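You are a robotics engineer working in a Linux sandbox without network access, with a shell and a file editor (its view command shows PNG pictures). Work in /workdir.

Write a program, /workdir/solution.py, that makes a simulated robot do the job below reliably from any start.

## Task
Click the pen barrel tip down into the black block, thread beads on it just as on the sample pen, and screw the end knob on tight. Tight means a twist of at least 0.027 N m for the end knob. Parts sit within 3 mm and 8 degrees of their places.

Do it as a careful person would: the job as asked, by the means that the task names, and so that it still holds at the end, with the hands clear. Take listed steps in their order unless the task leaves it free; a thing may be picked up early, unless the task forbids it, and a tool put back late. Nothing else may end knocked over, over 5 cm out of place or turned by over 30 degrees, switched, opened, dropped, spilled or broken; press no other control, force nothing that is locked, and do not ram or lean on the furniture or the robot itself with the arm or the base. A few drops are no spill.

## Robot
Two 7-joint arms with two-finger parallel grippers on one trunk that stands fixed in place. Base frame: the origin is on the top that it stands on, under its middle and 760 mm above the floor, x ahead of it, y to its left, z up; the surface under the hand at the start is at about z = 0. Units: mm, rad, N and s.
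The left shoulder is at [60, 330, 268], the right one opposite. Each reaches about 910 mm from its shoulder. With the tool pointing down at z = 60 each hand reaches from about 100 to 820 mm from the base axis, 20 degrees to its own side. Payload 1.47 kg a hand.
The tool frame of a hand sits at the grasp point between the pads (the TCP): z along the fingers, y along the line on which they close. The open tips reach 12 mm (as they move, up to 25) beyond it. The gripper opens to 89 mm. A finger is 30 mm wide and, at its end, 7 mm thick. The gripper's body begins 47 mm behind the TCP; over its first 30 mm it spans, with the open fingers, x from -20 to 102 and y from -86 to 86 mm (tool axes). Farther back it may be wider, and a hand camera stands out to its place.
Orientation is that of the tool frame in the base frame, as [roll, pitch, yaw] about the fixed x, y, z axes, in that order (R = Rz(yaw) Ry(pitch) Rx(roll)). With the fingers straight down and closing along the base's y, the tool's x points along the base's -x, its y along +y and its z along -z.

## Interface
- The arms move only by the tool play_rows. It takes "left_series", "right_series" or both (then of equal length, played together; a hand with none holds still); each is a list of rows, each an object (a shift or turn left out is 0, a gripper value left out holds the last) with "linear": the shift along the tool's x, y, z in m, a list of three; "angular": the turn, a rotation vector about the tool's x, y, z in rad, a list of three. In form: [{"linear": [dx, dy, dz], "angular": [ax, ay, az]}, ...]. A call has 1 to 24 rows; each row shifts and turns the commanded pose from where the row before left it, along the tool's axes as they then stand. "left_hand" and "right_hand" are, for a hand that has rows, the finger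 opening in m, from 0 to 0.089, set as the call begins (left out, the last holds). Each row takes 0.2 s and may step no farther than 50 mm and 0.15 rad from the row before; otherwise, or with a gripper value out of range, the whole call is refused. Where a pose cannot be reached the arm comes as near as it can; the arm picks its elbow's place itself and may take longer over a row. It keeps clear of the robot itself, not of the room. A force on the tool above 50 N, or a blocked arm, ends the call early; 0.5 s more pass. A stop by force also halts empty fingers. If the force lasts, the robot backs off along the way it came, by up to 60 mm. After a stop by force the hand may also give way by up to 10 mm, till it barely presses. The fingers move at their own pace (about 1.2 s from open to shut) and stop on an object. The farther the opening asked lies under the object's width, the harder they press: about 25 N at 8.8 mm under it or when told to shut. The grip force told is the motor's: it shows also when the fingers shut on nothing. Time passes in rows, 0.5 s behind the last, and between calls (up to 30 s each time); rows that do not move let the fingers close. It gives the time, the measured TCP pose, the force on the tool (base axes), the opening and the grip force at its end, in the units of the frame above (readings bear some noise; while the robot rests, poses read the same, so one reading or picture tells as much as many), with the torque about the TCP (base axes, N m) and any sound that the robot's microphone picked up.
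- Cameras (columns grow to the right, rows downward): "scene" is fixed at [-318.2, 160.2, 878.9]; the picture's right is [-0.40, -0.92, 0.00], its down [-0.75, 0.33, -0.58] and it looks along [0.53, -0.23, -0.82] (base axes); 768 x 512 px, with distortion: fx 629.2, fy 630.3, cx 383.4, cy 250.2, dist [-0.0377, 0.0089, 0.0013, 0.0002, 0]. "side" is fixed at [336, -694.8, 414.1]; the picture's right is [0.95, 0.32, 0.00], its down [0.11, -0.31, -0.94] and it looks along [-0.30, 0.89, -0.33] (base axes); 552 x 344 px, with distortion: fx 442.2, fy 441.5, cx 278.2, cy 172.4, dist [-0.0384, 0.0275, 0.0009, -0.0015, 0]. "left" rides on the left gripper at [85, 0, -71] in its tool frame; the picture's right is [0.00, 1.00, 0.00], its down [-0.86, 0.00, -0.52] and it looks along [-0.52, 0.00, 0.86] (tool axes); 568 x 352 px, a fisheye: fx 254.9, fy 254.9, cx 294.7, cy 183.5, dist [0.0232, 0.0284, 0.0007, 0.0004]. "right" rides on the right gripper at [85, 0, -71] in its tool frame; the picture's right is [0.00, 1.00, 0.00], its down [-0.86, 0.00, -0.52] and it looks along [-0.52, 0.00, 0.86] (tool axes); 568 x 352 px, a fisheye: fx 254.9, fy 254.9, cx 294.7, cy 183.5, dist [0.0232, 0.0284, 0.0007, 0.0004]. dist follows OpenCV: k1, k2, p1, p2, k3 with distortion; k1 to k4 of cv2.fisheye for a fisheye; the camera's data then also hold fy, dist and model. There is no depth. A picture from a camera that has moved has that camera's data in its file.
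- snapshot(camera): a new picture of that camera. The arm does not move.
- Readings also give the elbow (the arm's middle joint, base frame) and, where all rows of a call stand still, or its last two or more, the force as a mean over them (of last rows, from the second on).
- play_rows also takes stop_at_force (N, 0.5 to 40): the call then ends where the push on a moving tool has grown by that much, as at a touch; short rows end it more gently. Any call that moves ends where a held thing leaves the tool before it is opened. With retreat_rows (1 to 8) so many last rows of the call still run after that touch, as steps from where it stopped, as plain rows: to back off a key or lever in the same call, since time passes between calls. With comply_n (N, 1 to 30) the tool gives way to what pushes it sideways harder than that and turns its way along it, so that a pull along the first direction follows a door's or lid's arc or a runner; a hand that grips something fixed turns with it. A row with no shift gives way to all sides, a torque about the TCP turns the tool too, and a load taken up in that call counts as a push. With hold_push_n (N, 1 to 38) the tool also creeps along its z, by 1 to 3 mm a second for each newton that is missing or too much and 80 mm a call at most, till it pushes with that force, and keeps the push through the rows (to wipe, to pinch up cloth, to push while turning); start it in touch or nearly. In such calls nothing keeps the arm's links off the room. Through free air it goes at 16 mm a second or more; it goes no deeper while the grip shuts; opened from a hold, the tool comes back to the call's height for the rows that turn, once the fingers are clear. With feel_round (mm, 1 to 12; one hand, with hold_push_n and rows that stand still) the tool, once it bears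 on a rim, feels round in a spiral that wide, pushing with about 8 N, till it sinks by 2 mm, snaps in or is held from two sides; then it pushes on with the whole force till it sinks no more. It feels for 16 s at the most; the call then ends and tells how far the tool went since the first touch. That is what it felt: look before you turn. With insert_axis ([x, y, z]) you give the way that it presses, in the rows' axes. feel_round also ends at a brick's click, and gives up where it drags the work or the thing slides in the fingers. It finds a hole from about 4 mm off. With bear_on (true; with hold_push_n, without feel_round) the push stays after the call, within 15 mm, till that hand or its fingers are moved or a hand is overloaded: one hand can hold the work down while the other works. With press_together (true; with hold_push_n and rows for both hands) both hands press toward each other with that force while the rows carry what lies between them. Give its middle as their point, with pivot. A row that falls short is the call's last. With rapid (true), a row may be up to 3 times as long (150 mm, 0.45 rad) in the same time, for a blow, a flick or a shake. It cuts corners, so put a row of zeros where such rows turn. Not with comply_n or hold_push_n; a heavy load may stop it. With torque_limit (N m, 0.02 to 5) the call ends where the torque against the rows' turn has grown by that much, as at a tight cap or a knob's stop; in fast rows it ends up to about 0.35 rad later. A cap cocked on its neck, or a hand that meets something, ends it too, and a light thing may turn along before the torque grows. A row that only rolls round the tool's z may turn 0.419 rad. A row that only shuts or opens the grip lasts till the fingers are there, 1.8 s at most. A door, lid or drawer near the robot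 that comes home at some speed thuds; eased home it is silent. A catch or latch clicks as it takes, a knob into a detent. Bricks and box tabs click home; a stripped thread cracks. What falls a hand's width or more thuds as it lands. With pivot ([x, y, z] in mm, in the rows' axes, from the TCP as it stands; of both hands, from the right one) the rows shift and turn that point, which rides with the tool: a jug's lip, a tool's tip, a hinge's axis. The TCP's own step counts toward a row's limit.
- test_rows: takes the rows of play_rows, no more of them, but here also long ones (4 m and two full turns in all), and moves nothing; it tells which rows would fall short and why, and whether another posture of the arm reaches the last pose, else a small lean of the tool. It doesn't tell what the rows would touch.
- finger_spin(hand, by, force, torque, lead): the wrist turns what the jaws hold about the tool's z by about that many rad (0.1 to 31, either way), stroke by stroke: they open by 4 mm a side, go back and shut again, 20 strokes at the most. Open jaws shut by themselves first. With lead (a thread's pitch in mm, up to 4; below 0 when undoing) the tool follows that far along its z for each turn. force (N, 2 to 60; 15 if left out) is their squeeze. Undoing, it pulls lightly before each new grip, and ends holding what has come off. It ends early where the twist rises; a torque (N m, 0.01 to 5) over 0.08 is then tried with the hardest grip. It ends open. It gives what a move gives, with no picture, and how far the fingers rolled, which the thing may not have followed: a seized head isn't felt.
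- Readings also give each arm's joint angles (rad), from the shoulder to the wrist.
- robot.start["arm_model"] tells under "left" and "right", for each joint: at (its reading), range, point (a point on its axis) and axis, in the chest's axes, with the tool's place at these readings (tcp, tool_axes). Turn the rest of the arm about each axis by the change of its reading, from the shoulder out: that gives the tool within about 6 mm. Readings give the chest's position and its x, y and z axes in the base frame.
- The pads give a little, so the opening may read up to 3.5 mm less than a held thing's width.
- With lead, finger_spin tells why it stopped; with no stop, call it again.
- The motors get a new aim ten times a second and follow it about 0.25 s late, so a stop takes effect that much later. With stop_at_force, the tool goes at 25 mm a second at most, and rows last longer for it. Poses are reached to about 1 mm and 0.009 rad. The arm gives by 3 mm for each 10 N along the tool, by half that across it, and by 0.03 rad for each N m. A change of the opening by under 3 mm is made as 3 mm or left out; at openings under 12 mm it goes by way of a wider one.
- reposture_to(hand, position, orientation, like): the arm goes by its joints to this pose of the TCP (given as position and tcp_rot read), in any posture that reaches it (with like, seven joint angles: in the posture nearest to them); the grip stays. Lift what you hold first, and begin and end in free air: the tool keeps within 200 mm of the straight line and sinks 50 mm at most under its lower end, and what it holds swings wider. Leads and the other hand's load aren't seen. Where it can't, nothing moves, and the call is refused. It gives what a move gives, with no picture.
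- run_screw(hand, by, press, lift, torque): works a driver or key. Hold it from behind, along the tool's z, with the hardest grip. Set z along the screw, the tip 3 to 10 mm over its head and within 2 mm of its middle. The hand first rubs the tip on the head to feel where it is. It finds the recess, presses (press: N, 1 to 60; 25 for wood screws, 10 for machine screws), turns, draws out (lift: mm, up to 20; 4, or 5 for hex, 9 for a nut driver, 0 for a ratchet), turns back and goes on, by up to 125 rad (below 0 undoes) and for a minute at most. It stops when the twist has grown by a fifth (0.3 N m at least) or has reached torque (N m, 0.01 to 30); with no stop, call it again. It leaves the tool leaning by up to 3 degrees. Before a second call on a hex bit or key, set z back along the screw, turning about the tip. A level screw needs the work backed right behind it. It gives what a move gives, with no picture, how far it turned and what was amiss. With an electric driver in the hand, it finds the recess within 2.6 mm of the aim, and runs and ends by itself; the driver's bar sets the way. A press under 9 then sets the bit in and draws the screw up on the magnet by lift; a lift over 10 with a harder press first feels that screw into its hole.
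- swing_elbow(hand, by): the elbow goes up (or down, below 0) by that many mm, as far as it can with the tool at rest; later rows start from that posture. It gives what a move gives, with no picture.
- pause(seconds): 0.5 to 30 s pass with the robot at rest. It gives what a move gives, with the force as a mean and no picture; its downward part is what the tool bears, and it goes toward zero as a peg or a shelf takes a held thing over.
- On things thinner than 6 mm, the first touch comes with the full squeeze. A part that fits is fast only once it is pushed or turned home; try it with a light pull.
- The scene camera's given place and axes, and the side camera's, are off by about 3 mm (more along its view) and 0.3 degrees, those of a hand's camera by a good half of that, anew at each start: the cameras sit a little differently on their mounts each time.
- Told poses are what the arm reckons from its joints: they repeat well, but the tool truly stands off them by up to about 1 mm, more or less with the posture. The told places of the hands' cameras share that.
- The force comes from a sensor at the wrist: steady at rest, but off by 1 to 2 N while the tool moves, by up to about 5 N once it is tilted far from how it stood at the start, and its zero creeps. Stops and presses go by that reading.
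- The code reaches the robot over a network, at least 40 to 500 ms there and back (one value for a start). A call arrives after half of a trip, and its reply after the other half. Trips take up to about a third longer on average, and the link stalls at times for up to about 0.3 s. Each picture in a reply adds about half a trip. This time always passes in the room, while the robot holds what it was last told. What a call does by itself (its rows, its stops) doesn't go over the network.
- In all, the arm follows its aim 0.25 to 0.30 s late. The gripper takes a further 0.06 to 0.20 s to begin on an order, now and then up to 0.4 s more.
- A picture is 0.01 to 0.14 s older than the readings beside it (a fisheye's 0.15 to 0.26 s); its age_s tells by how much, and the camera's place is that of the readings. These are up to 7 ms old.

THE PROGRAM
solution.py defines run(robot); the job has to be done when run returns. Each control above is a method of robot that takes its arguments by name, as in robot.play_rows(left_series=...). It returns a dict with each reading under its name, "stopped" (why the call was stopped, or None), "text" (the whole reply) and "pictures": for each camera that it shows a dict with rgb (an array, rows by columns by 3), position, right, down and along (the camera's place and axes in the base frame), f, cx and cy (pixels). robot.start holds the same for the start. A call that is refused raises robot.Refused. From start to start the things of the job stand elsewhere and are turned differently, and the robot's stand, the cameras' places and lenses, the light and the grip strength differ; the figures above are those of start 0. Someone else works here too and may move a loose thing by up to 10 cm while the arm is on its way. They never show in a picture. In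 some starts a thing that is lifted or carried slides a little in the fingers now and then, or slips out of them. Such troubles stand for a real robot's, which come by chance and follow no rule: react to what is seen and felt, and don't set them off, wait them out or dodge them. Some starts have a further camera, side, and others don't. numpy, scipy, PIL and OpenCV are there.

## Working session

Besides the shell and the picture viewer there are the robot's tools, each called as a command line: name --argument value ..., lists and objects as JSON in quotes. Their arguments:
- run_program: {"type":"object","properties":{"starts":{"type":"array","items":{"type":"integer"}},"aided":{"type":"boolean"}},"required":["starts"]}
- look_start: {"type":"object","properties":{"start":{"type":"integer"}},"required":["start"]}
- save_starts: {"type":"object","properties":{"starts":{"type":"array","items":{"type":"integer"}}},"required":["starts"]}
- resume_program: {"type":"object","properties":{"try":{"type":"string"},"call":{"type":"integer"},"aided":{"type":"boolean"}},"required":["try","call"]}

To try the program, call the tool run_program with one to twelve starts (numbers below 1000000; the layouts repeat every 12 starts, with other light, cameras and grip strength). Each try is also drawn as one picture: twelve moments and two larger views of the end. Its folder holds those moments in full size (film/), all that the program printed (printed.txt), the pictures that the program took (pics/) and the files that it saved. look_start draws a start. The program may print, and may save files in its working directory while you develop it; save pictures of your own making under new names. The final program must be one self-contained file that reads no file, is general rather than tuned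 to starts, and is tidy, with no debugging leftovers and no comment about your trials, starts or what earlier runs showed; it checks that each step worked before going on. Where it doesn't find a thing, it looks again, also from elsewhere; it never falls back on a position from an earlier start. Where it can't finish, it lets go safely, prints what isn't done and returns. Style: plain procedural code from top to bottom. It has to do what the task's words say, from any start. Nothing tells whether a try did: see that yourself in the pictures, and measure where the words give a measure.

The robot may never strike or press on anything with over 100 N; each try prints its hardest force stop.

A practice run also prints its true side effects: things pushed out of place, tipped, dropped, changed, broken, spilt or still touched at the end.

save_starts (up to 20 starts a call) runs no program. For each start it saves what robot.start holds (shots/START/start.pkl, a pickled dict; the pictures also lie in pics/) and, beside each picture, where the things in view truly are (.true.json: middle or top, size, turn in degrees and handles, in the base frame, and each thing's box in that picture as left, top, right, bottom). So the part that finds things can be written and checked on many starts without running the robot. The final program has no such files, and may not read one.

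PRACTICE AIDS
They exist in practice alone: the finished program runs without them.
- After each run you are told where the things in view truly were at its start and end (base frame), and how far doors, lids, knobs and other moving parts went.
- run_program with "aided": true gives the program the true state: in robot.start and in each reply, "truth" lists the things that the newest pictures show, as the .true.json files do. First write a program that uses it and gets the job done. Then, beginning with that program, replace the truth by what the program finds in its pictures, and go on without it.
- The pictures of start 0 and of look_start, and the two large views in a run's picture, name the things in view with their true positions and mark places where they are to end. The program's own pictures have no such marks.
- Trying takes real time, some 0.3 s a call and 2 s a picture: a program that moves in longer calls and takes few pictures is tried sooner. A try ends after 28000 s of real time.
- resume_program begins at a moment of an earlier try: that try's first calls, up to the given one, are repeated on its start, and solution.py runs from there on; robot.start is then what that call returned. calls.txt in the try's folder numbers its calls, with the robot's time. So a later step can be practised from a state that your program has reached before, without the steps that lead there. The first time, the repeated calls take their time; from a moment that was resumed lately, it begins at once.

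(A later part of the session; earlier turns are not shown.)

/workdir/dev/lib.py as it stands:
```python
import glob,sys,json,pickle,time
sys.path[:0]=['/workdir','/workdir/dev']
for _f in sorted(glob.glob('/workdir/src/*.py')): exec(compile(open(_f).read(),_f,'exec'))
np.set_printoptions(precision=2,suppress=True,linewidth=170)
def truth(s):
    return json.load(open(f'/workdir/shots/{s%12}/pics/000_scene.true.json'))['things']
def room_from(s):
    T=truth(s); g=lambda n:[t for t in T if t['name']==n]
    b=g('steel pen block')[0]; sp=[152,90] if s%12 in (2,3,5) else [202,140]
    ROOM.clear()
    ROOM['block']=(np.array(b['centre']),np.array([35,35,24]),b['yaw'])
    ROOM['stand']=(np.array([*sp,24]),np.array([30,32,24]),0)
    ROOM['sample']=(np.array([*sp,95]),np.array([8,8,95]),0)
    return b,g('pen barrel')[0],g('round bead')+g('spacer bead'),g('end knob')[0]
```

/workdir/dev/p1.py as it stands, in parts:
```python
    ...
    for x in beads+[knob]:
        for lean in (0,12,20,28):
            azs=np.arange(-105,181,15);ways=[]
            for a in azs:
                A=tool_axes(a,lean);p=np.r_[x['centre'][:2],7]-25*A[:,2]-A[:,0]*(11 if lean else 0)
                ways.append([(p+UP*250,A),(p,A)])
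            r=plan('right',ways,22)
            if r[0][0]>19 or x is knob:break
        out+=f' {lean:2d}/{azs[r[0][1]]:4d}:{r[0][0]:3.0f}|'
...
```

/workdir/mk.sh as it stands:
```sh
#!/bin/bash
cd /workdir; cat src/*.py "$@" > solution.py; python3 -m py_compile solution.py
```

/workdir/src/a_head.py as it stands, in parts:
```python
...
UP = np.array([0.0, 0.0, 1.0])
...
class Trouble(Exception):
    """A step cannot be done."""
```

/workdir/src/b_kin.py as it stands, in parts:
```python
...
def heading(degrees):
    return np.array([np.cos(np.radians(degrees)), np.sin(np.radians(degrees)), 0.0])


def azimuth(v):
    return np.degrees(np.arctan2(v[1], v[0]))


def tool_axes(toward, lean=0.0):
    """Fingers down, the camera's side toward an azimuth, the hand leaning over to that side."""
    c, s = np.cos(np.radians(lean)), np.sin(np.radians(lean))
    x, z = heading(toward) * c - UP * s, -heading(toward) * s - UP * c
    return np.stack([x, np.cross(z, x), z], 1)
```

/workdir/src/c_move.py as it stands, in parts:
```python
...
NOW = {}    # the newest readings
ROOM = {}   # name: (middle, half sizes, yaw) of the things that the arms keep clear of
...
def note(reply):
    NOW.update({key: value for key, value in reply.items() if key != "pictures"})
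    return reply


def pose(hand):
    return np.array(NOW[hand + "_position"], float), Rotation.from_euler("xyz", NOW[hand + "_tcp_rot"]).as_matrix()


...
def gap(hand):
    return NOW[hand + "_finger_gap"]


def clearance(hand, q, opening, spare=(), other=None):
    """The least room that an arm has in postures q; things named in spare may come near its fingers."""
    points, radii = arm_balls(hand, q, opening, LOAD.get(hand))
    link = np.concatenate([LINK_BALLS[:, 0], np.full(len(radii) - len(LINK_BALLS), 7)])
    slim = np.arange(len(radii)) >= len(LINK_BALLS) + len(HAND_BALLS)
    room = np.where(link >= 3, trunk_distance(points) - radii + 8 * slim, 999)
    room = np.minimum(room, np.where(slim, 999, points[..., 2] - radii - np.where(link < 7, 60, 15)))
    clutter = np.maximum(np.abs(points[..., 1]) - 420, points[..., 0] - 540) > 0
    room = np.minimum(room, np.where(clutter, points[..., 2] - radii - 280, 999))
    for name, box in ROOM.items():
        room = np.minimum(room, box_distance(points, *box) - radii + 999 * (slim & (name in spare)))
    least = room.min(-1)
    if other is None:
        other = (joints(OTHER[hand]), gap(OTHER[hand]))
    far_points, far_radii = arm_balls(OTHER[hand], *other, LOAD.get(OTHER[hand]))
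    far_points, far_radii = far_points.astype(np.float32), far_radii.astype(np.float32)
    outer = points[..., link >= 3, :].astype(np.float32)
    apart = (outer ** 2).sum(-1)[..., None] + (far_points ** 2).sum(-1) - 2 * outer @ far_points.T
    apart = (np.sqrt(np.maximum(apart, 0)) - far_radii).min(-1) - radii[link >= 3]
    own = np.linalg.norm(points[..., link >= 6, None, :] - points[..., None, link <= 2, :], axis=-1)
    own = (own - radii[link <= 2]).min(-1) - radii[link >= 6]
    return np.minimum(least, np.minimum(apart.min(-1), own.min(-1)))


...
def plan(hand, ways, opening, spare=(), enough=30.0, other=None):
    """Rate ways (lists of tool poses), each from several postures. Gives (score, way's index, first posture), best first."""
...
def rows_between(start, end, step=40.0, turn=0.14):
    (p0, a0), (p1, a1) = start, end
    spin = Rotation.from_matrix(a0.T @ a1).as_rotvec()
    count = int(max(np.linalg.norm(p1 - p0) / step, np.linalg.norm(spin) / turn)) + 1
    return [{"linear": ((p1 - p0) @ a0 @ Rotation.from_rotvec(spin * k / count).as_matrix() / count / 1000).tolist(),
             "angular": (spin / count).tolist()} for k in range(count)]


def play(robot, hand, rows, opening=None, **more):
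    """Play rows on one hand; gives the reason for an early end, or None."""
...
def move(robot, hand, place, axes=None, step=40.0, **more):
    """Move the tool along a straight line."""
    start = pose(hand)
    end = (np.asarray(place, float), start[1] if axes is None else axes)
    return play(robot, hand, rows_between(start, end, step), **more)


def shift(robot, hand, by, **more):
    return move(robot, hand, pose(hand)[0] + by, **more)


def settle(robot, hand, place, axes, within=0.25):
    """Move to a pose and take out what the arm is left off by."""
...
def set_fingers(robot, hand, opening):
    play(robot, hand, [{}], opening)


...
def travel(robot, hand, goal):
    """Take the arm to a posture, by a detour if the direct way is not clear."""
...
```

```bash
cd /workdir && cat > dev/dbg.py <<'E'
import json, pickle
np.set_printoptions(precision=2,suppress=True,linewidth=170)
TRUTH={}; SHOTS=[]
def snap(robot,c,tag=''):
    r=note(robot.snapshot(camera=c)); absorb(r); p=r['pictures'][c]
    d={k:(np.asarray(v).tolist() if k!='rgb' else cv2.imencode('.png',np.asarray(v)[:,:,::-1])[1].tobytes()) for k,v in p.items()}
    SHOTS.append(dict(tag=tag,camera=c,pic=d,truth=r.get('truth'),now={k:v for k,v in NOW.items() if k.startswith(('left_','right_','time'))}))
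    return p
def dump(): pickle.dump(SHOTS,open('shots.pkl','wb'))
def absorb(r):
    T=r.get('truth') or []
    if isinstance(T,dict): T=T.get('things',T)
    TRUTH['last']=T
    for n in set(t['name'] for t in T): TRUTH[n]=[t for t in T if t['name']==n]
def tr(n,i=0): return TRUTH[n][i]
def show(n): print('   TRUE',n,[(t['centre'],t['yaw'],t['tilt']) for t in TRUTH.get(n,[])])
def st(h,tag=''):
    print(tag,h,np.array(NOW[h+'_position']),'F',NOW[h+'_force'],'M',NOW[h+'_moment'],'gap',gap(h),NOW[h+'_finger_force'],'t',NOW['time_s'],NOW.get('stopped') or '',[ (k,v) for k,v in NOW.items() if 'sound' in k or 'heard' in k])
PARK=np.array([-1.57,0.1,1.0,1.7,0,1.4,1.5])
def room():
    b=tr('steel pen block'); sp=[152,90] if b['centre'][1]<-40 else [202,140]
    ROOM['block']=(np.array(b['centre']),np.array([35,35,24]),b['yaw'])
    ROOM['stand']=(np.array([*sp,24]),np.array([30,32,24]),0)
    ROOM['sample']=(np.array([*sp,95]),np.array([8,8,95]),0)
    return np.array(sp,float)
E
cat > dev/e7.py <<'E'
def go(robot,hand,ways,opening,spare=()):
    r=plan(hand,ways,opening,spare)
    if not r: print('  NO PLAN'); return None
    s=travel(robot,hand,r[0][2])
    if s or r[0][0]<10: print('  travel',hand,s,'score %.1f'%r[0][0])
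    return ways[r[0][1]]
def camera_at(place,toward,lean):
    A=tool_axes(toward,lean); return np.asarray(place,float)-A@[85,0,-71],A
def intool(hand,t):
    p,A=pose(hand); return (np.array(t['centre'])-p)@A
def near(names,at,d=40):
    c=[t for t in TRUTH['last'] if t['name'] in names and np.linalg.norm(np.array(t['centre'])-at)<d]
    return min(c,key=lambda t:np.linalg.norm(np.array(t['centre'])-at)) if c else None
def moved(tag):
    for t in TRUTH['last']:
        if t['name'] in FIRST:
            d=min(np.linalg.norm(np.array(t['centre'])-c) for c in FIRST[t['name']])
            key=(t['name'],tuple(np.round(np.array(t['centre'])/6)))
            if d>2.5 and t['centre'][2]<50 and key not in SEEN: SEEN.add(key); print('  MOVED',tag,t['name'],t['centre'],t['yaw'],t['tilt'],'by %.0f'%d,NOW['time_s'])
FIRST={};SEEN=set()
def look(robot,c,tag):
    snap(robot,c,tag)
    for t in TRUTH['last']:
        if t['name'] not in FIRST and tag=='over': FIRST[t['name']]=[np.array(u['centre']) for u in TRUTH[t['name']]]
    moved(tag)
    if 'heard' in NOW: print('  HEARD',tag,NOW.pop('heard'))
def barrel(robot):
    play(robot,'left',[{}],25)
    for attempt in range(3):
        bar=tr('pen barrel'); az=(bar['yaw']+360)%360-180; g=np.array(bar['centre'])-25*heading(az)
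        A=tool_axes(az,15);p=g-18*A[:,2]
        go(robot,'left',[[(p+UP*240,A),(p,A)]],25); look(robot,'left','bar240')
        move(robot,'left',p+UP*60,A); look(robot,'left','bar60')
        if np.linalg.norm(np.array(tr('pen barrel')['centre'])-bar['centre'])<3: break
        shift(robot,'left',UP*180)
    g[2]=min(g[2],19.5);p=g-18*A[:,2]
    settle(robot,'left',p+UP*15,A)
    s=move(robot,'left',p,A,stop_at_force=4)
    set_fingers(robot,'left',0);look(robot,'left','bargrip');print('barrel grip',s,gap('left'),intool('left',tr('pen barrel')))
    s=shift(robot,'left',UP*240);look(robot,'left','barup');print('  up',s,gap('left'),intool('left',tr('pen barrel')),tr('pen barrel')['tilt'])
    b=tr('steel pen block');a=b['yaw']+120; a=a+60*np.round((175-a)/60)
    A=tool_axes(a,-75);p=np.r_[b['centre'][:2],48+60.5]-18*A[:,2]
    go(robot,'left',[[(p+UP*200,A),(p-UP*38,A)]],12,spare=('block',))
    look(robot,'left','barhigh')
    move(robot,'left',p+UP*30,A);look(robot,'left','bar30');b=tr('steel pen block');t=tr('pen barrel');print('  over',gap('left'),intool('left',t),t['tilt'])
    if gap('left')<8: raise Trouble('barrel lost')
    p=pose('left')[0]+np.r_[b['centre'][:2],48+85.5]-t['centre']
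    settle(robot,'left',p+UP*5,A);look(robot,'left','bar5')
    f0=np.array(NOW['left_force']);NOW.pop('heard',None)
    for k in range(22):
        f=np.array(NOW['left_force'])-f0
        stp=shift(robot,'left',np.r_[f[:2],0]*0.15-UP*(3 if k else 10))
        if stp or f[2]>20 or 'heard' in NOW: break
    st('left','  in');NOW.pop('heard',None)
    set_fingers(robot,'left',30);look(robot,'left','barin');show('pen barrel')
    shift(robot,'left',-heading(a)*60);look(robot,'left','barback');shift(robot,'left',UP*200)
    print(travel(robot,'left',PARK))
def pick_ways(at,h,lean):
    ways=[];d=0 if lean==0 else (4 if h>4 else 1.5)*(1-lean/60)
    for z in np.arange(-105,181,15):
        A=tool_axes(z,lean);p=np.r_[at[:2],at[2]-h+0.3]+d*heading(z)-25*A[:,2]-A[:,0]*(15 if lean else 5)
        ways.append([(p+UP*250,A),(p,A)])
    return ways
def job(robot):
    note(robot.start); absorb(robot.start)
    print(travel(robot,'left',PARK))
    play(robot,'right',[{}],89)
    for k,(c,toward,lean) in enumerate([((330,0,330),0,0),((240,-60,300),0,-15)]):
        go(robot,'right',[[camera_at(c,toward,lean)]],89);look(robot,'right','over')
    snap(robot,'scene','scene');sp=room()
    b=tr('steel pen block')
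    go(robot,'right',[[camera_at(np.r_[b['centre'][:2],190]+25*heading(z),z,-20)] for z in (-60,-30,0,30)],89);look(robot,'right','block')
    shift(robot,'right',UP*100)
    print(travel(robot,'right',PARK))
    go(robot,'left',[[camera_at(np.r_[sp,290]-190*heading(z),z,-70),camera_at(np.r_[sp,215]-150*heading(z),z,-80)] for z in (180,195,210,225)],89)
    shift(robot,'left',-UP*75);look(robot,'left','sample');shift(robot,'left',UP*130)
    barrel(robot); room()
    t=tr('pen barrel')
    if t['centre'][2]<90 or t['centre'][2]>98: raise Trouble('not seated')
    pen=np.r_[t['centre'][:2],180.5]
    ROOM['pen']=(np.r_[pen[:2],90],np.array([8,8,91]),0)
    play(robot,'right',[{}],23)
    T=json.loads(json.dumps(SHOTS[0]['truth'])); B9=[t for t in T if t['name'] in('round bead','spacer bead')]
    print(len(B9),'beads')
    for i,x in enumerate(B9):
        h=5.7 if x['name']=='round bead' else 3.0
        for attempt in range(3):
            at=np.array(x['centre']);at[2]=h+(6 if at[2]-h>3 else 0)
            for lean in (0,12,20,30,40):
                ways=pick_ways(at,h,lean); r=plan('right',ways,22)
                if r and r[0][0]>19:break
            (p1,A),(p,_)=ways[r[0][1]]
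            s=travel(robot,'right',r[0][2]);look(robot,'right','high%d'%i)
            print('BEAD',i,x['name'],x['centre'],'lean',lean,'az %.0f'%azimuth(A[:,0]),'score %.1f'%r[0][0],s)
            if s: raise Trouble(s)
            move(robot,'right',p+UP*25,A);look(robot,'right','near%d'%i)
            y=near([x['name']],at,3)
            if y is None:
                shift(robot,'right',UP*230);snap(robot,'scene','scene')
                c=[t for t in TRUTH[x['name']] if t['centre'][2]<50 and min(np.linalg.norm(np.array(t['centre'])-u['centre']) for u in B9[i+1:]+[{'centre':[0,0,999]}])>3]
                print('  not there',[(t['centre'],t['tilt']) for t in c])
                if not c: raise Trouble('lost')
                x=c[0];continue
            settle(robot,'right',p+UP*3,A)
            s=move(robot,'right',p-UP*3,A,stop_at_force=2);dz=(pose('right')[0]-p)[2]
            shift(robot,'right',UP*0.5)
            set_fingers(robot,'right',0);look(robot,'right','grip%d'%i);g0=gap('right')
            held=(at-pose('right')[0])@pose('right')[1]
            s=shift(robot,'right',UP*250); look(robot,'right','up%d'%i)
            y=near([x['name']],pose('right')[0]-UP*20);print('  dz %.1f'%dz,'gap',g0,gap('right'),'held',held,'up',s,y and (intool('right',y),y['tilt']))
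            A=tool_axes(0,lean);p=pen+UP*(h+4)-A@held
            if y:
                go(robot,'right',[[(p+UP*60,A),(p-UP*20,A)]],14,spare=('pen',))
                settle(robot,'right',p+UP*14,A);look(robot,'right','rod%d'%i)
                y=near([x['name']],pose('right')[0]-UP*20);print('  rod',gap('right'),y and (intool('right',y),y['tilt']))
            if y is None or gap('right')<8:
                shift(robot,'right',UP*40);snap(robot,'scene','scene');play(robot,'right',[{}],23)
                c=[t for t in TRUTH[x['name']] if t['centre'][2]<90 and min(np.linalg.norm(np.array(t['centre'])-u['centre']) for u in B9[i+1:]+[{'centre':[0,0,999]}])>3]
                print('  SLIPPED',[(t['centre'],t['tilt']) for t in c])
                if not c or 20<c[0]['tilt']<160: break
                x=c[0];continue
            if np.linalg.norm(intool('right',y)-held)>1.6: print('  SLID');held=intool('right',y);p=pen+UP*(h+4)-A@held
            settle(robot,'right',p,A);look(robot,'right','tip%d'%i)
            stp=move(robot,'right',p-UP*(2*h+4+3),A,stop_at_force=3)
            if stp:
                st('right','  down');look(robot,'right','stuck%d'%i)
                note(robot.play_rows(right_series=[{}]*3,hold_push_n=3,feel_round=3,insert_axis=(A.T@-UP).tolist()));print(NOW['text'][-300:]);st('right')
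            look(robot,'right','on%d'%i)
            set_fingers(robot,'right',23);NOW.pop('heard',None)
            shift(robot,'right',UP*80);look(robot,'right','after%d'%i)
            print('  stack',sorted(t['centre'][2] for t in TRUTH['last'] if 'bead' in t['name'] and np.linalg.norm(np.array(t['centre'][:2])-pen[:2])<5))
            break
    snap(robot,'scene','scene')
    x=tr('end knob');ways=[]
    for z in np.arange(-105,181,15):
        A=tool_axes(z,0);p=np.r_[x['centre'][:2],x['centre'][2]-4]-25*A[:,2];ways.append([(p+UP*250,A),(p,A)])
    (p1,A),(p,_)=go(robot,'right',ways,22);look(robot,'right','highk')
    move(robot,'right',p+UP*22,A);look(robot,'right','neark');settle(robot,'right',p,A);set_fingers(robot,'right',0);look(robot,'right','gripk');print('KNOB',gap('right'),intool('right',tr('end knob')))
    shift(robot,'right',UP*250);look(robot,'right','upk')
    A=tool_axes(0,0);p=pen+UP*(4+3)-25*A[:,2]
    go(robot,'right',[[(p+UP*60,A),(p-UP*10,A)]],14,spare=('pen',))
    settle(robot,'right',p+UP*12,A);look(robot,'right','rodk');print('  rod',gap('right'),intool('right',tr('end knob')))
    settle(robot,'right',p,A);look(robot,'right','tipk')
    stp=move(robot,'right',p-UP*12,A,stop_at_force=3);st('right','down');look(robot,'right','onk');show('end knob');show('pen barrel')
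    r=note(robot.finger_spin(hand='right',by=12,lead=0.5,torque=0.04,force=15));print(r['text'][-600:]);st('right');look(robot,'right','spun');show('end knob')
    shift(robot,'right',UP*80);look(robot,'right','end');show('end knob')
def run(robot):
    try: job(robot)
    except Trouble as e: print('TROUBLE',e)
    finally: dump()
E
./mk.sh dev/dbg.py dev/e7.py
```

```text
(no output)
```

run_program --starts '[0]' --aided true

```text
start 0: the program ran to its end; ended at 162 s after 110 calls; force stops 0; side effects: none; picture: runs/009_start0/film.png
truly, at the start (base frame, mm): steel pen block middle [164.0, 2.0, 24.0], turned -104.0 degrees; round bead middle [79.0, 159.0, 12.0], turned -94.0 degrees; spacer bead middle [42.0, 246.0, 9.0], turned -94.0 degrees; round bead middle [125.0, 198.0, 12.0], turned -94.0 degrees; spacer bead middle [33.0, 121.0, 9.0], turned -94.0 degrees; round bead middle [85.0, 243.0, 12.0], turned -94.0 degrees; spacer bead middle [122.0, 156.0, 9.0], turned -94.0 degrees; round bead middle [39.0, 204.0, 12.0], turned -94.0 degrees; spacer bead middle [76.0, 118.0, 9.0], turned -94.0 degrees; round bead middle [118.0, 114.0, 12.0], turned -94.0 degrees; pen barrel middle [93.0, -114.0, 20.0], turned -144.0 degrees; end knob middle [82.0, 201.0, 13.0], turned -94.0 degrees; beaded pen middle [481.0, 70.0, 13.0], turned -108.0 degrees; mesh gift bag middle [499.0, 43.0, 1.0], turned -90.0 degrees; rainbow slider bag middle [550.0, 50.0, 7.0], turned -90.0 degrees; satin pouch middle [461.0, 30.0, 2.0], turned -90.0 degrees
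truly, at the end (base frame, mm): steel pen block middle [164.0, 2.0, 24.0], turned -104.0 degrees; round bead middle [163.0, 3.0, 104.0], turned -77.0 degrees; spacer bead middle [42.0, 246.0, 9.0], turned -94.0 degrees; round bead middle [125.0, 198.0, 12.0], turned -94.0 degrees; spacer bead middle [33.0, 121.0, 9.0], turned -94.0 degrees; round bead middle [85.0, 243.0, 12.0], turned -94.0 degrees; spacer bead middle [122.0, 156.0, 9.0], turned -94.0 degrees; round bead middle [39.0, 204.0, 12.0], turned -94.0 degrees; spacer bead middle [76.0, 117.0, 9.0], turned -94.0 degrees; round bead middle [118.0, 114.0, 12.0], turned -94.0 degrees; pen barrel middle [164.0, 2.0, 96.0], turned -164.0 degrees; end knob middle [82.0, 201.0, 13.0], turned -94.0 degrees; sample pen middle [202.0, 140.0, 100.0], turned -90.0 degrees; bead board middle [80.0, 180.0, 3.0], turned -94.0 degrees; rubber stamp middle [480.0, 550.0, 39.0], turned -80.0 degrees; sample stand middle [203.0, 140.0, 24.0], turned -90.0 degrees
truly, parts that move: flamingo pencil pouch flap turns from 0 (shut) to 40 (open) degrees: -0 at the start, -0 to -0 on the way, -0 at the end; mesh zip pouch flap turns from 0 (shut) to 40 (open) degrees: -0 at the start, -0 to -0 on the way, -0 at the end; mesh zip pouch zip slider slides from 0 (shut) to 181 (open) mm: 0 at the start, 0 to 0 on the way, 0 at the end; badge press lever turns from -80 (shut) to 6 (open) degrees: -80 at the start, -80 to -80 on the way, -80 at the end; flamingo pencil pouch zip slider slides from 0 (shut) to 209 (open) mm: 0 at the start, 0 to 0 on the way, 0 at the end; stapler arm turns from 0 (shut) to 9 (open) degrees: -0 at the start, -0 to -0 on the way, -0 at the end
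None
None
  travel left None score -46.5
barrel grip None 12.9 [23.91 -0.48 10.98]
  up None 12.9 [22.99  0.79 10.09] 90
  over 12.9 [24.12 -0.02 11.6 ] 0
  in left [180.5   7.2  74.9] F [-0.2, -0.8, 9.3] M [0.0, 0.04, 0.03] gap 12.9 25.2 t 94.7  [('heard', 'snap')]
   TRUE pen barrel [([164.0, 3.0, 96.0], -164.0, 1)]
None
9 beads
BEAD 0 round bead [79.0, 159.0, 12.0] lean 0 az -45 score 28.9 None
  dz 0.0 gap 15.9 15.9 held [ 4.88  0.37 19.8 ] up None (array([ 3.99, -0.34, 20.11]), 0)
  rod 15.9 (array([ 4.34,  0.03, 19.97]), 1)
  stack [104.0]
BEAD 1 spacer bead [42.0, 246.0, 9.0] lean 40 az -45 score -2.2 no way
TROUBLE no way
```

```bash
cd /workdir && python3 - <<'E'
s=open('dev/e7.py').read()
s=s.replace("""            for lean in (0,12,20,30,40):
                ways=pick_ways(at,h,lean); r=plan('right',ways,22)
                if r and r[0][0]>19:break
""","""            opts=[]
            for lean in (0,12,20,28):
                ways=pick_ways(at,h,lean); r=plan('right',ways,22)
                if r: opts.append((r[0][0],lean,ways,r))
                if r and r[0][0]>19:break
            _,lean,ways,r=max(opts,key=lambda o:o[0])
""")
open('dev/e7.py','w').write(s)
s=open('src/c_move.py').read()
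s=s.replace("points[..., 0] - 540","points[..., 0] - 640")
open('src/c_move.py','w').write(s)
E
./mk.sh dev/dbg.py dev/e7.py
```

```text
(no output)
```

run_program --starts '[0,1]' --aided true

```text
start 0: the program ran to its end; ended at 181 s after 114 calls; force stops 0; side effects: none; picture: runs/010_start0/film.png
truly, at the start (base frame, mm): steel pen block middle [164.0, 2.0, 24.0], turned -104.0 degrees; round bead middle [79.0, 159.0, 12.0], turned -94.0 degrees; spacer bead middle [42.0, 246.0, 9.0], turned -94.0 degrees; round bead middle [125.0, 198.0, 12.0], turned -94.0 degrees; spacer bead middle [33.0, 121.0, 9.0], turned -94.0 degrees; round bead middle [85.0, 243.0, 12.0], turned -94.0 degrees; spacer bead middle [122.0, 156.0, 9.0], turned -94.0 degrees; round bead middle [39.0, 204.0, 12.0], turned -94.0 degrees; spacer bead middle [76.0, 118.0, 9.0], turned -94.0 degrees; round bead middle [118.0, 114.0, 12.0], turned -94.0 degrees; pen barrel middle [93.0, -114.0, 20.0], turned -144.0 degrees; end knob middle [82.0, 201.0, 13.0], turned -94.0 degrees; beaded pen middle [481.0, 70.0, 13.0], turned -108.0 degrees; mesh gift bag middle [499.0, 43.0, 1.0], turned -90.0 degrees; rainbow slider bag middle [550.0, 50.0, 7.0], turned -90.0 degrees; satin pouch middle [461.0, 30.0, 2.0], turned -90.0 degrees
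truly, at the end (base frame, mm): steel pen block middle [164.0, 2.0, 24.0], turned -104.0 degrees; round bead middle [165.0, 3.0, 104.0], turned -51.0 degrees; spacer bead middle [42.0, 246.0, 9.0], turned -94.0 degrees; round bead middle [125.0, 198.0, 11.0], turned -94.0 degrees; spacer bead middle [33.0, 121.0, 9.0], turned -94.0 degrees; round bead middle [85.0, 243.0, 11.0], turned -94.0 degrees; spacer bead middle [122.0, 156.0, 9.0], turned -94.0 degrees; round bead middle [39.0, 204.0, 11.0], turned -94.0 degrees; spacer bead middle [76.0, 118.0, 9.0], turned -94.0 degrees; round bead middle [118.0, 114.0, 11.0], turned -94.0 degrees; pen barrel middle [165.0, 3.0, 96.0], turned -163.0 degrees; end knob middle [82.0, 201.0, 12.0], turned -94.0 degrees; sample pen middle [202.0, 140.0, 100.0], turned -90.0 degrees; bead board middle [80.0, 180.0, 3.0], turned -94.0 degrees; rubber stamp middle [480.0, 550.0, 39.0], turned -80.0 degrees; sample stand middle [203.0, 140.0, 24.0], turned -90.0 degrees
truly, parts that move: flamingo pencil pouch flap turns from 0 (shut) to 40 (open) degrees: -0 at the start, -0 to -0 on the way, -0 at the end; mesh zip pouch flap turns from 0 (shut) to 40 (open) degrees: -0 at the start, -0 to -0 on the way, -0 at the end; mesh zip pouch zip slider slides from 0 (shut) to 181 (open) mm: 0 at the start, 0 to 0 on the way, 0 at the end; badge press lever turns from -80 (shut) to 6 (open) degrees: -80 at the start, -80 to -80 on the way, -80 at the end; flamingo pencil pouch zip slider slides from 0 (shut) to 209 (open) mm: 0 at the start, 0 to 0 on the way, 0 at the end; stapler arm turns from 0 (shut) to 9 (open) degrees: -0 at the start, -0 to -0 on the way, -0 at the end
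None
None
barrel grip None 12.9 [23.86 -0.53 11.62]
  up None 12.9 [23.71 -0.67 11.14] 90
  over 12.9 [24.48  0.55 11.64] 0
  in left [181.2   7.2  75.2] F [-0.4, -0.3, 11.3] M [0.04, 0.1, -0.01] gap 12.9 24.7 t 96.0  [('heard', 'snap')]
   TRUE pen barrel [([164.0, 2.0, 95.0], -164.0, 1)]
None
9 beads
BEAD 0 round bead [79.0, 159.0, 12.0] lean 0 az -45 score 28.9 None
  dz 0.3 gap 15.9 15.9 held [ 5.04 -0.08 19.73] up None (array([ 4.34, -0.65, 19.53]), 0)
  rod 15.9 (array([ 4.1 ,  0.82, 19.2 ]), 0)
  down right [159.3   1.4 205.9] F [0.0, -0.2, 0.4] M [0.0, 0.01, 0.01] gap 15.9 25.4 t 151.1 stopped in row 1 (right hand): the force on the tool changed by as much as was asked; the commanded pose now lies on the row's line, as far along as the tool got []
8, 2.182, 2.543, -0.531, 1.005, 1.702]
right_elbow: [174.9, -398.0, 533.9]
right joints allow a turn about the tool's z of: [1.571, -5.236]
the right tool went since the first touch: [2.0, 2.3, -46.6]
chest position: [-0.1, -0.0, 268.0]
chest axes: [[1.0, 0.0, 0.0], [0.0, 1.0, 0.0], [0.0, 0.0, 1.0]]
 right [161.1   4.2 159.4] F [-0.2, -0.1, 0.3] M [-0.01, 0.01, 0.01] gap 15.9 25.0 t 164.9  []
  stack [104.0]
BEAD 1 spacer bead [42.0, 246.0, 9.0] lean 28 az -105 score 7.4 no way
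TROUBLE no way

start 1: the program ran to its end; ended at 486 s after 377 calls; force stops 0; side effects: none; picture: runs/010_start1/film.png
truly, at the start (base frame, mm): steel pen block middle [103.0, 18.0, 24.0], turned -94.0 degrees; round bead middle [85.0, 149.0, 12.0], turned -87.0 degrees; spacer bead middle [39.0, 231.0, 9.0], turned -87.0 degrees; round bead middle [126.0, 193.0, 12.0], turned -87.0 degrees; spacer bead middle [44.0, 105.0, 9.0], turned -87.0 degrees; round bead middle [82.0, 233.0, 12.0], turned -87.0 degrees; spacer bead middle [128.0, 151.0, 9.0], turned -87.0 degrees; round bead middle [40.0, 189.0, 12.0], turned -87.0 degrees; spacer bead middle [87.0, 107.0, 9.0], turned -87.0 degrees; round bead middle [130.0, 109.0, 12.0], turned -87.0 degrees; pen barrel middle [90.0, -115.0, 20.0], turned 179.0 degrees; end knob middle [83.0, 191.0, 13.0], turned -87.0 degrees; sample pen middle [202.0, 140.0, 100.0], turned -90.0 degrees; flamingo pencil pouch flap middle [340.0, 72.0, 13.0], turned to -0.0 degrees (shut 0.0, open 40.0); gem painting kit middle [417.0, 11.0, 10.0], turned -90.0 degrees; beaded pen middle [481.0, 70.0, 13.0], turned -108.0 degrees
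truly, at the end (base frame, mm): steel pen block middle [104.0, 18.0, 24.0], turned -94.0 degrees; round bead middle [103.0, 17.0, 103.0], turned -37.0 degrees; spacer bead middle [104.0, 17.0, 112.0], turned 22.0 degrees; round bead middle [104.0, 17.0, 120.0], turned -113.0 degrees; spacer bead middle [104.0, 17.0, 128.0], turned 176.0 degrees; round bead middle [104.0, 17.0, 136.0], turned 15.0 degrees; spacer bead middle [104.0, 17.0, 144.0], turned -112.0 degrees; round bead middle [104.0, 17.0, 152.0], turned -60.0 degrees; spacer bead middle [104.0, 17.0, 161.0], turned 154.0 degrees; round bead middle [104.0, 17.0, 169.0], turned -67.0 degrees; pen barrel middle [104.0, 18.0, 96.0], turned 150.0 degrees; end knob middle [104.0, 17.0, 186.0], turned 53.0 degrees; sample pen middle [202.0, 140.0, 100.0], turned -90.0 degrees; rubber stamp middle [480.0, 550.0, 39.0], turned -80.0 degrees; sample stand middle [203.0, 140.0, 24.0], turned -90.0 degrees; pen rest middle [58.0, -115.0, 9.0], turned -91.0 degrees
truly, parts that move: flamingo pencil pouch flap turns from 0 (shut) to 40 (open) degrees: -0 at the start, -0 to -0 on the way, -0 at the end; mesh zip pouch flap turns from 0 (shut) to 40 (open) degrees: -0 at the start, -0 to -0 on the way, -0 at the end; mesh zip pouch zip slider slides from 0 (shut) to 181 (open) mm: 0 at the start, 0 to 0 on the way, 0 at the end; badge press lever turns from -80 (shut) to 6 (open) degrees: -80 at the start, -80 to -80 on the way, -80 at the end; flamingo pencil pouch zip slider slides from 0 (shut) to 209 (open) mm: 0 at the start, 0 to 0 on the way, 0 at the end
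s held from two sides; the commanded pose is now the measured one
 right [ 96.2  17.4 183.2] F [0.0, 0.2, 0.6] M [-0.01, -0.01, 0.01] gap 12.0 27.8 t 363.7 stopped in row 3 (right hand): it sank and bears again, or is held from two sides; the commanded pose is now the measured one []
  stack [103.0, 112.0, 120.0, 128.0, 136.0, 144.0, 152.0, 161.0]
BEAD 8 round bead [130.0, 109.0, 12.0] lean 0 az -30 score 15.5 None
  dz -0.1 gap 15.6 15.6 held [ 5.23 -0.1  19.5 ] up None (array([ 5.04, -0.43, 19.8 ]), 0)
  rod 15.6 (array([ 5.24, -0.01, 20.19]), 1)
  down right [ 98.5  17.9 205.3] F [0.0, 0.3, 0.0] M [-0.04, 0.0, 0.0] gap 15.2 28.0 t 386.4 stopped in row 1 (right hand): the force on the tool changed by as much as was asked; the commanded pose now lies on the row's line, as far along as the tool got []
76, 2.248, 2.487, -0.499, 1.101, 1.897]
right_elbow: [188.1, -382.8, 532.1]
right joints allow a turn about the tool's z of: [1.396, -5.585]
the right tool went since the first touch: [-2.7, 0.3, -0.3]
chest position: [0.1, -0.1, 268.1]
chest axes: [[1.0, 0.0, 0.0], [0.0, 1.0, 0.0], [0.0, 0.0, 1.0]]
 right [ 95.8  18.8 188.3] F [0.6, -0.2, 2.8] M [-0.04, -0.04, 0.01] gap 15.2 28.1 t 406.4  []
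  stack [103.0, 112.0, 120.0, 128.0, 136.0, 144.0, 152.0, 161.0, 169.0]
KNOB 12.8 [-0.06 -0.42 21.5 ]
  rod 12.8 [-0.2 -0.1 22.5]
down right [103.4  17.7 209.3] F [-0.1, 0.6, -0.1] M [0.03, -0.04, -0.01] gap 12.8 27.7 t 436.8 stopped in row 1 (right hand): the force on the tool changed by as much as was asked; the commanded pose now lies on the row's line, as far along as the tool got []
   TRUE end knob [([103.0, 18.0, 187.0], 18.0, 0)]
   TRUE pen barrel [([103.0, 18.0, 96.0], 152.0, 0)]
ap: 30.4
left_finger_force: 0.0
left_joint angles: [-1.492, 0.093, 0.916, 1.696, 0.012, 1.403, 1.491]
left_elbow: [106.1, 386.0, 557.0]
right_position: [104.0, 17.6, 207.4]
right_tcp_rot: [-3.142, 0.012, 0.564]
right_force: [0.0, 0.3, -0.1]
right_mean force: [0.04, 0.28, -0.08]
right_moment: [-0.04, 0.0, -0.01]
right_finger_gap: 19.6
right_finger_force: 0.2
right_joint angles: [-0.609, 0.686, 2.194, 2.438, -0.567, 1.215, 1.368]
right_elbow: [217.0, -387.8, 514.1]
chest position: [0.1, -0.1, 268.1]
chest axes: [[1.0, 0.0, 0.0], [0.0, 1.0, 0.0], [0.0, 0.0, 1.0]]
fingers rolled: 12.008
strokes: 5
 right [104.   17.6 207.4] F [0.0, 0.3, -0.1] M [-0.04, 0.0, -0.01] gap 19.6 0.2 t 484.6  []
   TRUE end knob [([104.0, 17.0, 186.0], 53.0, 0)]
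   TRUE end knob [([104.0, 17.0, 186.0], 53.0, 0)]
```

```bash
cd /workdir; grep -v "^right_\|^chest\|^left_\|^right joints" runs/010_start1/printed.txt | cut -c1-190 | head -70
```

```text
None
  travel right None score -4.8
None
barrel grip None 12.8 [24.52 -0.39 11.54]
  up None 12.8 [24.45  0.65 11.25] 90
  over 12.8 [26.3  -0.98 12.25] 0
  in left [119.4   7.7  73.3] F [0.4, 0.4, 9.7] M [0.05, 0.01, -0.02] gap 12.8 28.0 t 72.8  [('heard', 'snap')]
   TRUE pen barrel [([104.0, 18.0, 95.0], 146.0, 0)]
None
9 beads
BEAD 0 round bead [85.0, 149.0, 12.0] lean 0 az -45 score 28.8 None
  dz -0.2 gap 16.0 16.0 held [ 5.61 -0.05 19.49] up None (array([ 5.25,  0.99, 19.99]), 0)
  rod 16.0 (array([ 5.  ,  0.14, 19.43]), 0)
  stack [103.0]
BEAD 1 spacer bead [39.0, 231.0, 9.0] lean 28 az -105 score 22.4 None
  dz -0.1 gap 12.0 12.0 held [12.42 -0.28 23.3 ] up None (array([11.7 , -0.05, 23.91]), 0)
  rod 12.0 (array([11.52,  0.41, 24.11]), 0)
  stack [104.0, 112.0]
BEAD 2 round bead [126.0, 193.0, 12.0] lean 0 az 15 score 25.3 None
  dz -0.2 gap 15.6 15.6 held [ 5.12 -0.17 19.4 ] up None (array([ 6.05, -0.58, 19.8 ]), 0)
  rod 15.6 (array([ 5.9 , -0.17, 19.6 ]), 0)
  stack [104.0, 112.0, 120.0]
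BEAD 3 spacer bead [44.0, 105.0, 9.0] lean 12 az 120 score 28.8 None
  dz -0.2 gap 12.0 12.0 held [11.96 -0.05 22.81] up None (array([13.48, -0.61, 23.  ]), 0)
  rod 12.0 (array([13.47,  0.18, 23.52]), 0)
  SLID
  stack [103.0, 112.0, 120.0, 128.0]
BEAD 4 round bead [82.0, 233.0, 12.0] lean 28 az -105 score 16.2 None
  dz -0.2 gap 14.8 14.8 held [10.27 -0.19 21.16] up None (array([ 9.28, -0.29, 21.68]), 1)
  rod 14.8 (array([ 9.58, -0.5 , 21.63]), 1)
  stack [103.0, 112.0, 120.0, 128.0, 136.0]
BEAD 5 spacer bead [128.0, 151.0, 9.0] lean 0 az 30 score 18.8 None
  dz 0.0 gap 12.0 12.0 held [ 4.88  0.06 22.41] up None (array([ 6.1 , -0.05, 21.71]), 0)
  rod 12.0 (array([ 6.21,  0.42, 22.84]), 1)
  down right [ 99.2  17.2 206.4] F [0.1, -0.2, 0.5] M [-0.02, 0.01, 0.01] gap 12.0 27.6 t 268.9 stopped in row 1 (right hand): the force on the tool changed by as much as was asked; the comm
396, -5.585]
the right tool went since the first touch: [-3.7, -0.3, -39.2]
stopped in row 3 (right hand): it sank and bears again, or is held from two sides; the commanded pose is now the measured one
 right [ 95.5  18.  167. ] F [0.1, -0.1, 0.6] M [-0.01, 0.0, 0.01] gap 12.0 28.1 t 283.8 stopped in row 3 (right hand): it sank and bears again, or is held from two sides; the commanded pose
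  stack [103.0, 112.0, 120.0, 128.0, 136.0, 144.0]
BEAD 6 round bead [40.0, 189.0, 12.0] lean 0 az -30 score 29.0 None
  dz -0.1 gap 15.6 15.6 held [ 5.25  0.02 19.6 ] up None (array([ 5.01,  0.57, 19.6 ]), 0)
  rod 15.6 (array([ 5.98,  0.13, 20.11]), 0)
  down right [ 98.9  18.3 206.3] F [-0.1, 0.2, 0.3] M [-0.02, -0.01, 0.02] gap 15.6 27.4 t 310.6 stopped in row 1 (right hand): the force on the tool changed by as much as was asked; the com
396, -5.585]
the right tool went since the first touch: [-2.9, -1.4, -33.9]
stopped in row 3 (right hand): it sank and bears again, or is held from two sides; the commanded pose is now the measured one
 right [ 95.8  17.2 172.6] F [0.0, -0.2, 0.7] M [0.04, -0.02, 0.01] gap 15.6 27.9 t 321.7 stopped in row 3 (right hand): it sank and bears again, or is held from two sides; the commanded pos
  stack [103.0, 112.0, 120.0, 128.0, 136.0, 144.0, 153.0]
BEAD 7 spacer bead [87.0, 107.0, 9.0] lean 0 az 120 score 19.6 None
  dz 0.0 gap 12.0 12.0 held [ 5.07 -0.08 22.31] up None (array([ 5.72,  0.18, 22.61]), 0)
  rod 12.0 (array([ 5.8 ,  0.67, 22.8 ]), 0)
  down right [ 98.7  18.2 206.1] F [0.2, 0.2, 0.2] M [-0.01, 0.02, 0.01] gap 12.0 27.6 t 351.1 stopped in row 1 (right hand): the force on the tool changed by as much as was asked; the comma
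396, -5.585]
the right tool went since the first touch: [-2.7, -1.3, -22.9]
stopped in row 3 (right hand): it sank and bears again, or is held from two sides; the commanded pose is now the measured one
 right [ 96.2  17.4 183.2] F [0.0, 0.2, 0.6] M [-0.01, -0.01, 0.01] gap 12.0 27.8 t 363.7 stopped in row 3 (right hand): it sank and bears again, or is held from two sides; the commanded pos
  stack [103.0, 112.0, 120.0, 128.0, 136.0, 144.0, 152.0, 161.0]
BEAD 8 round bead [130.0, 109.0, 12.0] lean 0 az -30 score 15.5 None
  dz -0.1 gap 15.6 15.6 held [ 5.23 -0.1  19.5 ] up None (array([ 5.04, -0.43, 19.8 ]), 0)
  rod 15.6 (array([ 5.24, -0.01, 20.19]), 1)
  down right [ 98.5  17.9 205.3] F [0.0, 0.3, 0.0] M [-0.04, 0.0, 0.0] gap 15.2 28.0 t 386.4 stopped in row 1 (right hand): the force on the tool changed by as much as was asked; the command
76, 2.248, 2.487, -0.499, 1.101, 1.897]
the right tool went since the first touch: [-2.7, 0.3, -0.3]
 right [ 95.8  18.8 188.3] F [0.6, -0.2, 2.8] M [-0.04, -0.04, 0.01] gap 15.2 28.1 t 406.4  []
  stack [103.0, 112.0, 120.0, 128.0, 136.0, 144.0, 152.0, 161.0, 169.0]
KNOB 12.8 [-0.06 -0.42 21.5 ]
  rod 12.8 [-0.2 -0.1 22.5]
down right [103.4  17.7 209.3] F [-0.1, 0.6, -0.1] M [0.03, -0.04, -0.01] gap 12.8 27.7 t 436.8 stopped in row 1 (right hand): the force on the tool changed by as much as was asked; the comm
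   TRUE end knob [([103.0, 18.0, 187.0], 18.0, 0)]
```

```bash
cd /workdir && cat > dev/p2.py <<'E'
from lib import *
PARK=np.array([-1.57,0.1,1.0,1.7,0,1.4,1.5])
NOW['left_joint angles']=PARK;NOW['left_finger_gap']=30
for s in range(12):
    b,bar,beads,knob=room_from(s)
    ROOM['pen']=(np.r_[b['centre'][:2],90],np.array([8,8,91]),0)
    print(s,'base dist',[ (i,round(np.hypot(x['centre'][0]-60,x['centre'][1]-330))) for i,x in enumerate(beads) if np.hypot(x['centre'][0]-60,x['centre'][1]-330)<125], 'knob %.0f'%np.hypot(knob['centre'][0]-60,knob['centre'][1]-330))
for s,idx in ((0,5),(0,2),(6,5),(6,2)):
  b,bar,beads,knob=room_from(s)
  ROOM['pen']=(np.r_[b['centre'][:2],90],np.array([8,8,91]),0)
  x=beads[idx];at=np.array(x['centre']);h=5.7 if x['name']=='round bead' else 3
  print(s,x['name'],at)
  for lean in (-55,-45,-35,0,12,20,28,35):
    ways=[];azs=np.arange(-135,200,15)
    for z in azs:
        A=tool_axes(z,lean);p=np.r_[at[:2],6.3]+np.sign(lean)*1.5*heading(z)-25*A[:,2]-A[:,0]*(15*np.sign(lean) if lean else 5)
        ways.append([(p+UP*250+np.sign(lean)*heading(z)*80,A),(p+UP*30,A),(p,A)])
    r=plan('right',ways,22)
    print('  ',lean,[(round(a,1),azs[b]) for a,b,c in r[:4]],r[0][2])
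E
python3 dev/p2.py
```

```text
0 base dist [(2, 91), (5, 86)] knob 131
1 base dist [(2, 99), (5, 101)] knob 141
2 base dist [(2, 120)] knob 162
3 base dist [(2, 118)] knob 158
4 base dist [(2, 104)] knob 141
5 base dist [] knob 165
6 base dist [(2, 94), (5, 90)] knob 134
7 base dist [(2, 121)] knob 157
8 base dist [(2, 113)] knob 153
9 base dist [(2, 114)] knob 153
10 base dist [(2, 117)] knob 154
11 base dist [(2, 104)] knob 142
0 spacer bead [ 42. 246.   9.]
   -55 [(np.float64(10.7), np.int64(15)), (np.float64(5.5), np.int64(15)), (np.float64(4.9), np.int64(0)), (np.float64(4.9), np.int64(0))] [-0.16 -0.81  1.88  1.6  -0.21  1.25  1.65]
   -45 [(np.float64(9.3), np.int64(90)), (np.float64(8.1), np.int64(15)), (np.float64(6.9), np.int64(120)), (np.float64(6.9), np.int64(120))] [ 2.14 -0.41 -0.6   2.55 -0.88  0.22  0.71]
   -35 [(np.float64(5.9), np.int64(135)), (np.float64(5.8), np.int64(135)), (np.float64(5.5), np.int64(135)), (np.float64(5.5), np.int64(135))] [ 1.24 -0.08  0.07  2.11  0.69  0.9  -1.43]
   0 [(np.float64(-15.8), np.int64(135)), (np.float64(-15.8), np.int64(135)), (np.float64(-15.9), np.int64(135)), (np.float64(-15.9), np.int64(135))] [ 0.82  0.54  1.07  1.44 -0.48  1.44 -0.47]
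   12 [(np.float64(-3.1), np.int64(-60)), (np.float64(-3.2), np.int64(-60)), (np.float64(-3.2), np.int64(-60)), (np.float64(-3.2), np.int64(-60))] [ 1.47 -0.01  0.02  1.95  0.14  1.04  2.48]
   20 [(np.float64(4.1), np.int64(-105)), (np.float64(3.8), np.int64(-105)), (np.float64(3.6), np.int64(-105)), (np.float64(2.1), np.int64(-120))] [ 1.71 -0.15 -0.02  2.14 -0.18  0.82 -2.66]
   28 [(np.float64(7.9), np.int64(-105)), (np.float64(7.9), np.int64(-105)), (np.float64(6.8), np.int64(-105)), (np.float64(6.6), np.int64(-105))] [ 1.72 -0.22 -0.02  2.28 -0.31  0.65 -2.54]
   35 [(np.float64(7.4), np.int64(-105)), (np.float64(6.4), np.int64(-105)), (np.float64(5.9), np.int64(-45)), (np.float64(5.8), np.int64(-45))] [ 1.7  -0.28 -0.    2.39 -0.47  0.51 -2.4 ]
0 round bead [ 85. 243.  12.]
   -55 [(np.float64(8.5), np.int64(180)), (np.float64(8.5), np.int64(180)), (np.float64(8.5), np.int64(180)), (np.float64(8.4), np.int64(180))] [-1.77 -0.84  2.45  1.    1.24  2.09 -2.17]
   -45 [(np.float64(17.8), np.int64(105)), (np.float64(17.7), np.int64(105)), (np.float64(15.4), np.int64(105)), (np.float64(11.2), np.int64(75))] [ 0.94 -0.37  0.47  2.47  1.11  0.49 -1.27]
   -35 [(np.float64(11.1), np.int64(165)), (np.float64(11.1), np.int64(165)), (np.float64(11.0), np.int64(165)), (np.float64(10.9), np.int64(165))] [-1.24 -0.53  2.1   1.5   1.    1.67 -2.07]
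   0 [(np.float64(-12.5), np.int64(-135)), (np.float64(-12.5), np.int64(-135)), (np.float64(-12.6), np.int64(-135)), (np.float64(-12.6), np.int64(-135))] [ 0.77  0.56  1.05  1.41 -0.48  1.45 -2.11]
   12 [(np.float64(2.3), np.int64(-30)), (np.float64(2.2), np.int64(-30)), (np.float64(2.2), np.int64(-30)), (np.float64(2.2), np.int64(-30))] [ 2.01  0.23 -0.76  1.68  0.38  1.26  1.67]
   20 [(np.float64(8.7), np.int64(-75)), (np.float64(8.4), np.int64(-75)), (np.float64(8.2), np.int64(-75)), (np.float64(7.4), np.int64(-60))] [ 1.42 -0.15  0.02  2.15  0.18  0.83  2.64]
   28 [(np.float64(13.0), np.int64(-75)), (np.float64(11.9), np.int64(-75)), (np.float64(11.6), np.int64(-75)), (np.float64(10.4), np.int64(-75))] [ 1.4  -0.23  0.02  2.29  0.32  0.66  2.52]
   35 [(np.float64(9.1), np.int64(-15)), (np.float64(9.1), np.int64(-15)), (np.float64(9.1), np.int64(-15)), (np.float64(9.0), np.int64(-15))] [-1.24 -0.53  2.1   1.5   1.    1.67  1.07]
6 spacer bead [ 29. 245.   9.]
   -55 [(np.float64(12.5), np.int64(15)), (np.float64(12.5), np.int64(15)), (np.float64(6.9), np.int64(30)), (np.float64(4.9), np.int64(0))] [-0.16 -0.82  1.89  1.57 -0.2   1.28  1.65]
   -45 [(np.float64(12.5), np.int64(15)), (np.float64(11.1), np.int64(120)), (np.float64(10.9), np.int64(120)), (np.float64(10.0), np.int64(120))] [-0.2  -0.73  1.91  1.56 -0.12  1.28  1.59]
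   -35 [(np.float64(10.2), np.int64(135)), (np.float64(9.7), np.int64(135)), (np.float64(9.5), np.int64(135)), (np.float64(9.4), np.int64(135))] [ 1.27 -0.1   0.07  2.13  0.69  0.88 -1.41]
   0 [(np.float64(-12.0), np.int64(-60)), (np.float64(-13.5), np.int64(15)), (np.float64(-13.5), np.int64(15)), (np.float64(-13.6), np.int64(15))] [1.63 0.36 0.   1.42 0.   1.36 2.68]
   12 [(np.float64(-0.6), np.int64(-60)), (np.float64(-0.7), np.int64(-60)), (np.float64(-0.7), np.int64(-60)), (np.float64(-2.8), np.int64(195))] [ 1.5  -0.02  0.02  1.95  0.13  1.03  2.51]
   20 [(np.float64(8.8), np.int64(-105)), (np.float64(8.4), np.int64(-105)), (np.float64(8.2), np.int64(-105)), (np.float64(7.2), np.int64(-120))] [ 1.74 -0.14 -0.02  2.14 -0.19  0.83 -2.62]
   28 [(np.float64(11.8), np.int64(-105)), (np.float64(9.1), np.int64(195)), (np.float64(9.1), np.int64(195)), (np.float64(8.0), np.int64(195))] [ 1.75 -0.22 -0.02  2.28 -0.33  0.66 -2.5 ]
   35 [(np.float64(8.7), np.int64(-45)), (np.float64(8.6), np.int64(-45)), (np.float64(8.3), np.int64(-60)), (np.float64(8.2), np.int64(-60))] [ 1.27 -0.1   0.07  2.13  0.69  0.88  1.73]
6 round bead [ 71. 237.  12.]
   -55 [(np.float64(10.7), np.int64(15)), (np.float64(0.6), np.int64(180)), (np.float64(0.6), np.int64(180)), (np.float64(0.6), np.int64(180))] [-0.11 -0.76  1.83  1.72 -0.25  1.18  1.65]
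   -45 [(np.float64(9.2), np.int64(120)), (np.float64(9.1), np.int64(120)), (np.float64(9.0), np.int64(120)), (np.float64(8.8), np.int64(120))] [ 1.28 -0.26  0.03  2.38  0.97  0.66 -1.47]
   -35 [(np.float64(11.5), np.int64(165)), (np.float64(11.5), np.int64(165)), (np.float64(11.4), np.int64(165)), (np.float64(11.3), np.int64(165))] [-1.16 -0.49  2.07  1.56  0.98  1.64 -2.07]
   0 [(np.float64(-6.5), np.int64(-135)), (np.float64(-6.5), np.int64(-135)), (np.float64(-6.6), np.int64(-135)), (np.float64(-6.6), np.int64(-135))] [ 0.76  0.54  1.08  1.45 -0.47  1.43 -2.09]
   12 [(np.float64(2.8), np.int64(-45)), (np.float64(2.8), np.int64(-45)), (np.float64(2.8), np.int64(-45)), (np.float64(2.7), np.int64(-45))] [ 2.03  0.06 -0.67  1.86  0.23  1.13  2.06]
   20 [(np.float64(11.7), np.int64(-75)), (np.float64(11.4), np.int64(-75)), (np.float64(11.1), np.int64(-75)), (np.float64(9.5), np.int64(-135))] [ 1.45 -0.18  0.02  2.18  0.17  0.82  2.68]
   28 [(np.float64(12.8), np.int64(-75)), (np.float64(11.3), np.int64(-105)), (np.float64(11.2), np.int64(-105)), (np.float64(10.9), np.int64(-60))] [ 2.04 -0.31 -0.55  2.32  0.01  0.62  2.77]
   35 [(np.float64(9.2), np.int64(-15)), (np.float64(9.1), np.int64(-15)), (np.float64(9.1), np.int64(-15)), (np.float64(9.0), np.int64(-15))] [-1.16 -0.49  2.07  1.56  0.98  1.64  1.08]
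```

```bash
cd /workdir && cat > dev/e8.py <<'E'
def run(robot):
    note(robot.start); absorb(robot.start); room()
    travel(robot,'left',PARK); play(robot,'right',[{}],20)
    at=np.array([42.,246,9])
    for lean,z in ((20,-102),(25,-102),(30,-102),(25,-75),(-45,90),(-45,120),(-50,15),(-40,135)):
        A=tool_axes(z,lean);p=np.r_[at[:2],6.3]+np.sign(lean)*1*heading(z)-25*A[:,2]-A[:,0]*15*np.sign(lean)
        out=(at-[60,330,9]);out/=np.linalg.norm(out)
        hi=p+UP*250+np.sign(lean)*heading(z)*60
        r=plan('right',[[(hi,A),(p+UP*30+out*15,A),(p,A)]],20)
        s=travel(robot,'right',r[0][2])
        if s: print(lean,z,r[0][0],s);continue
        res=[]
        for back in (-6,-3,0,3,6,10):
            rows=rows_between((hi,A),(p+UP*30+out*15,A))+rows_between((p+UP*30+out*15,A),(p+out*back,A))
            t=robot.test_rows(right_series=rows)['text']; res.append((back,'every' in t))
            if 'every' not in t: last=t
        print(lean,z,'%.1f'%r[0][0],res); 
    print(last[:500])
E
./mk.sh dev/dbg.py dev/e8.py
```

```text
(no output)
```

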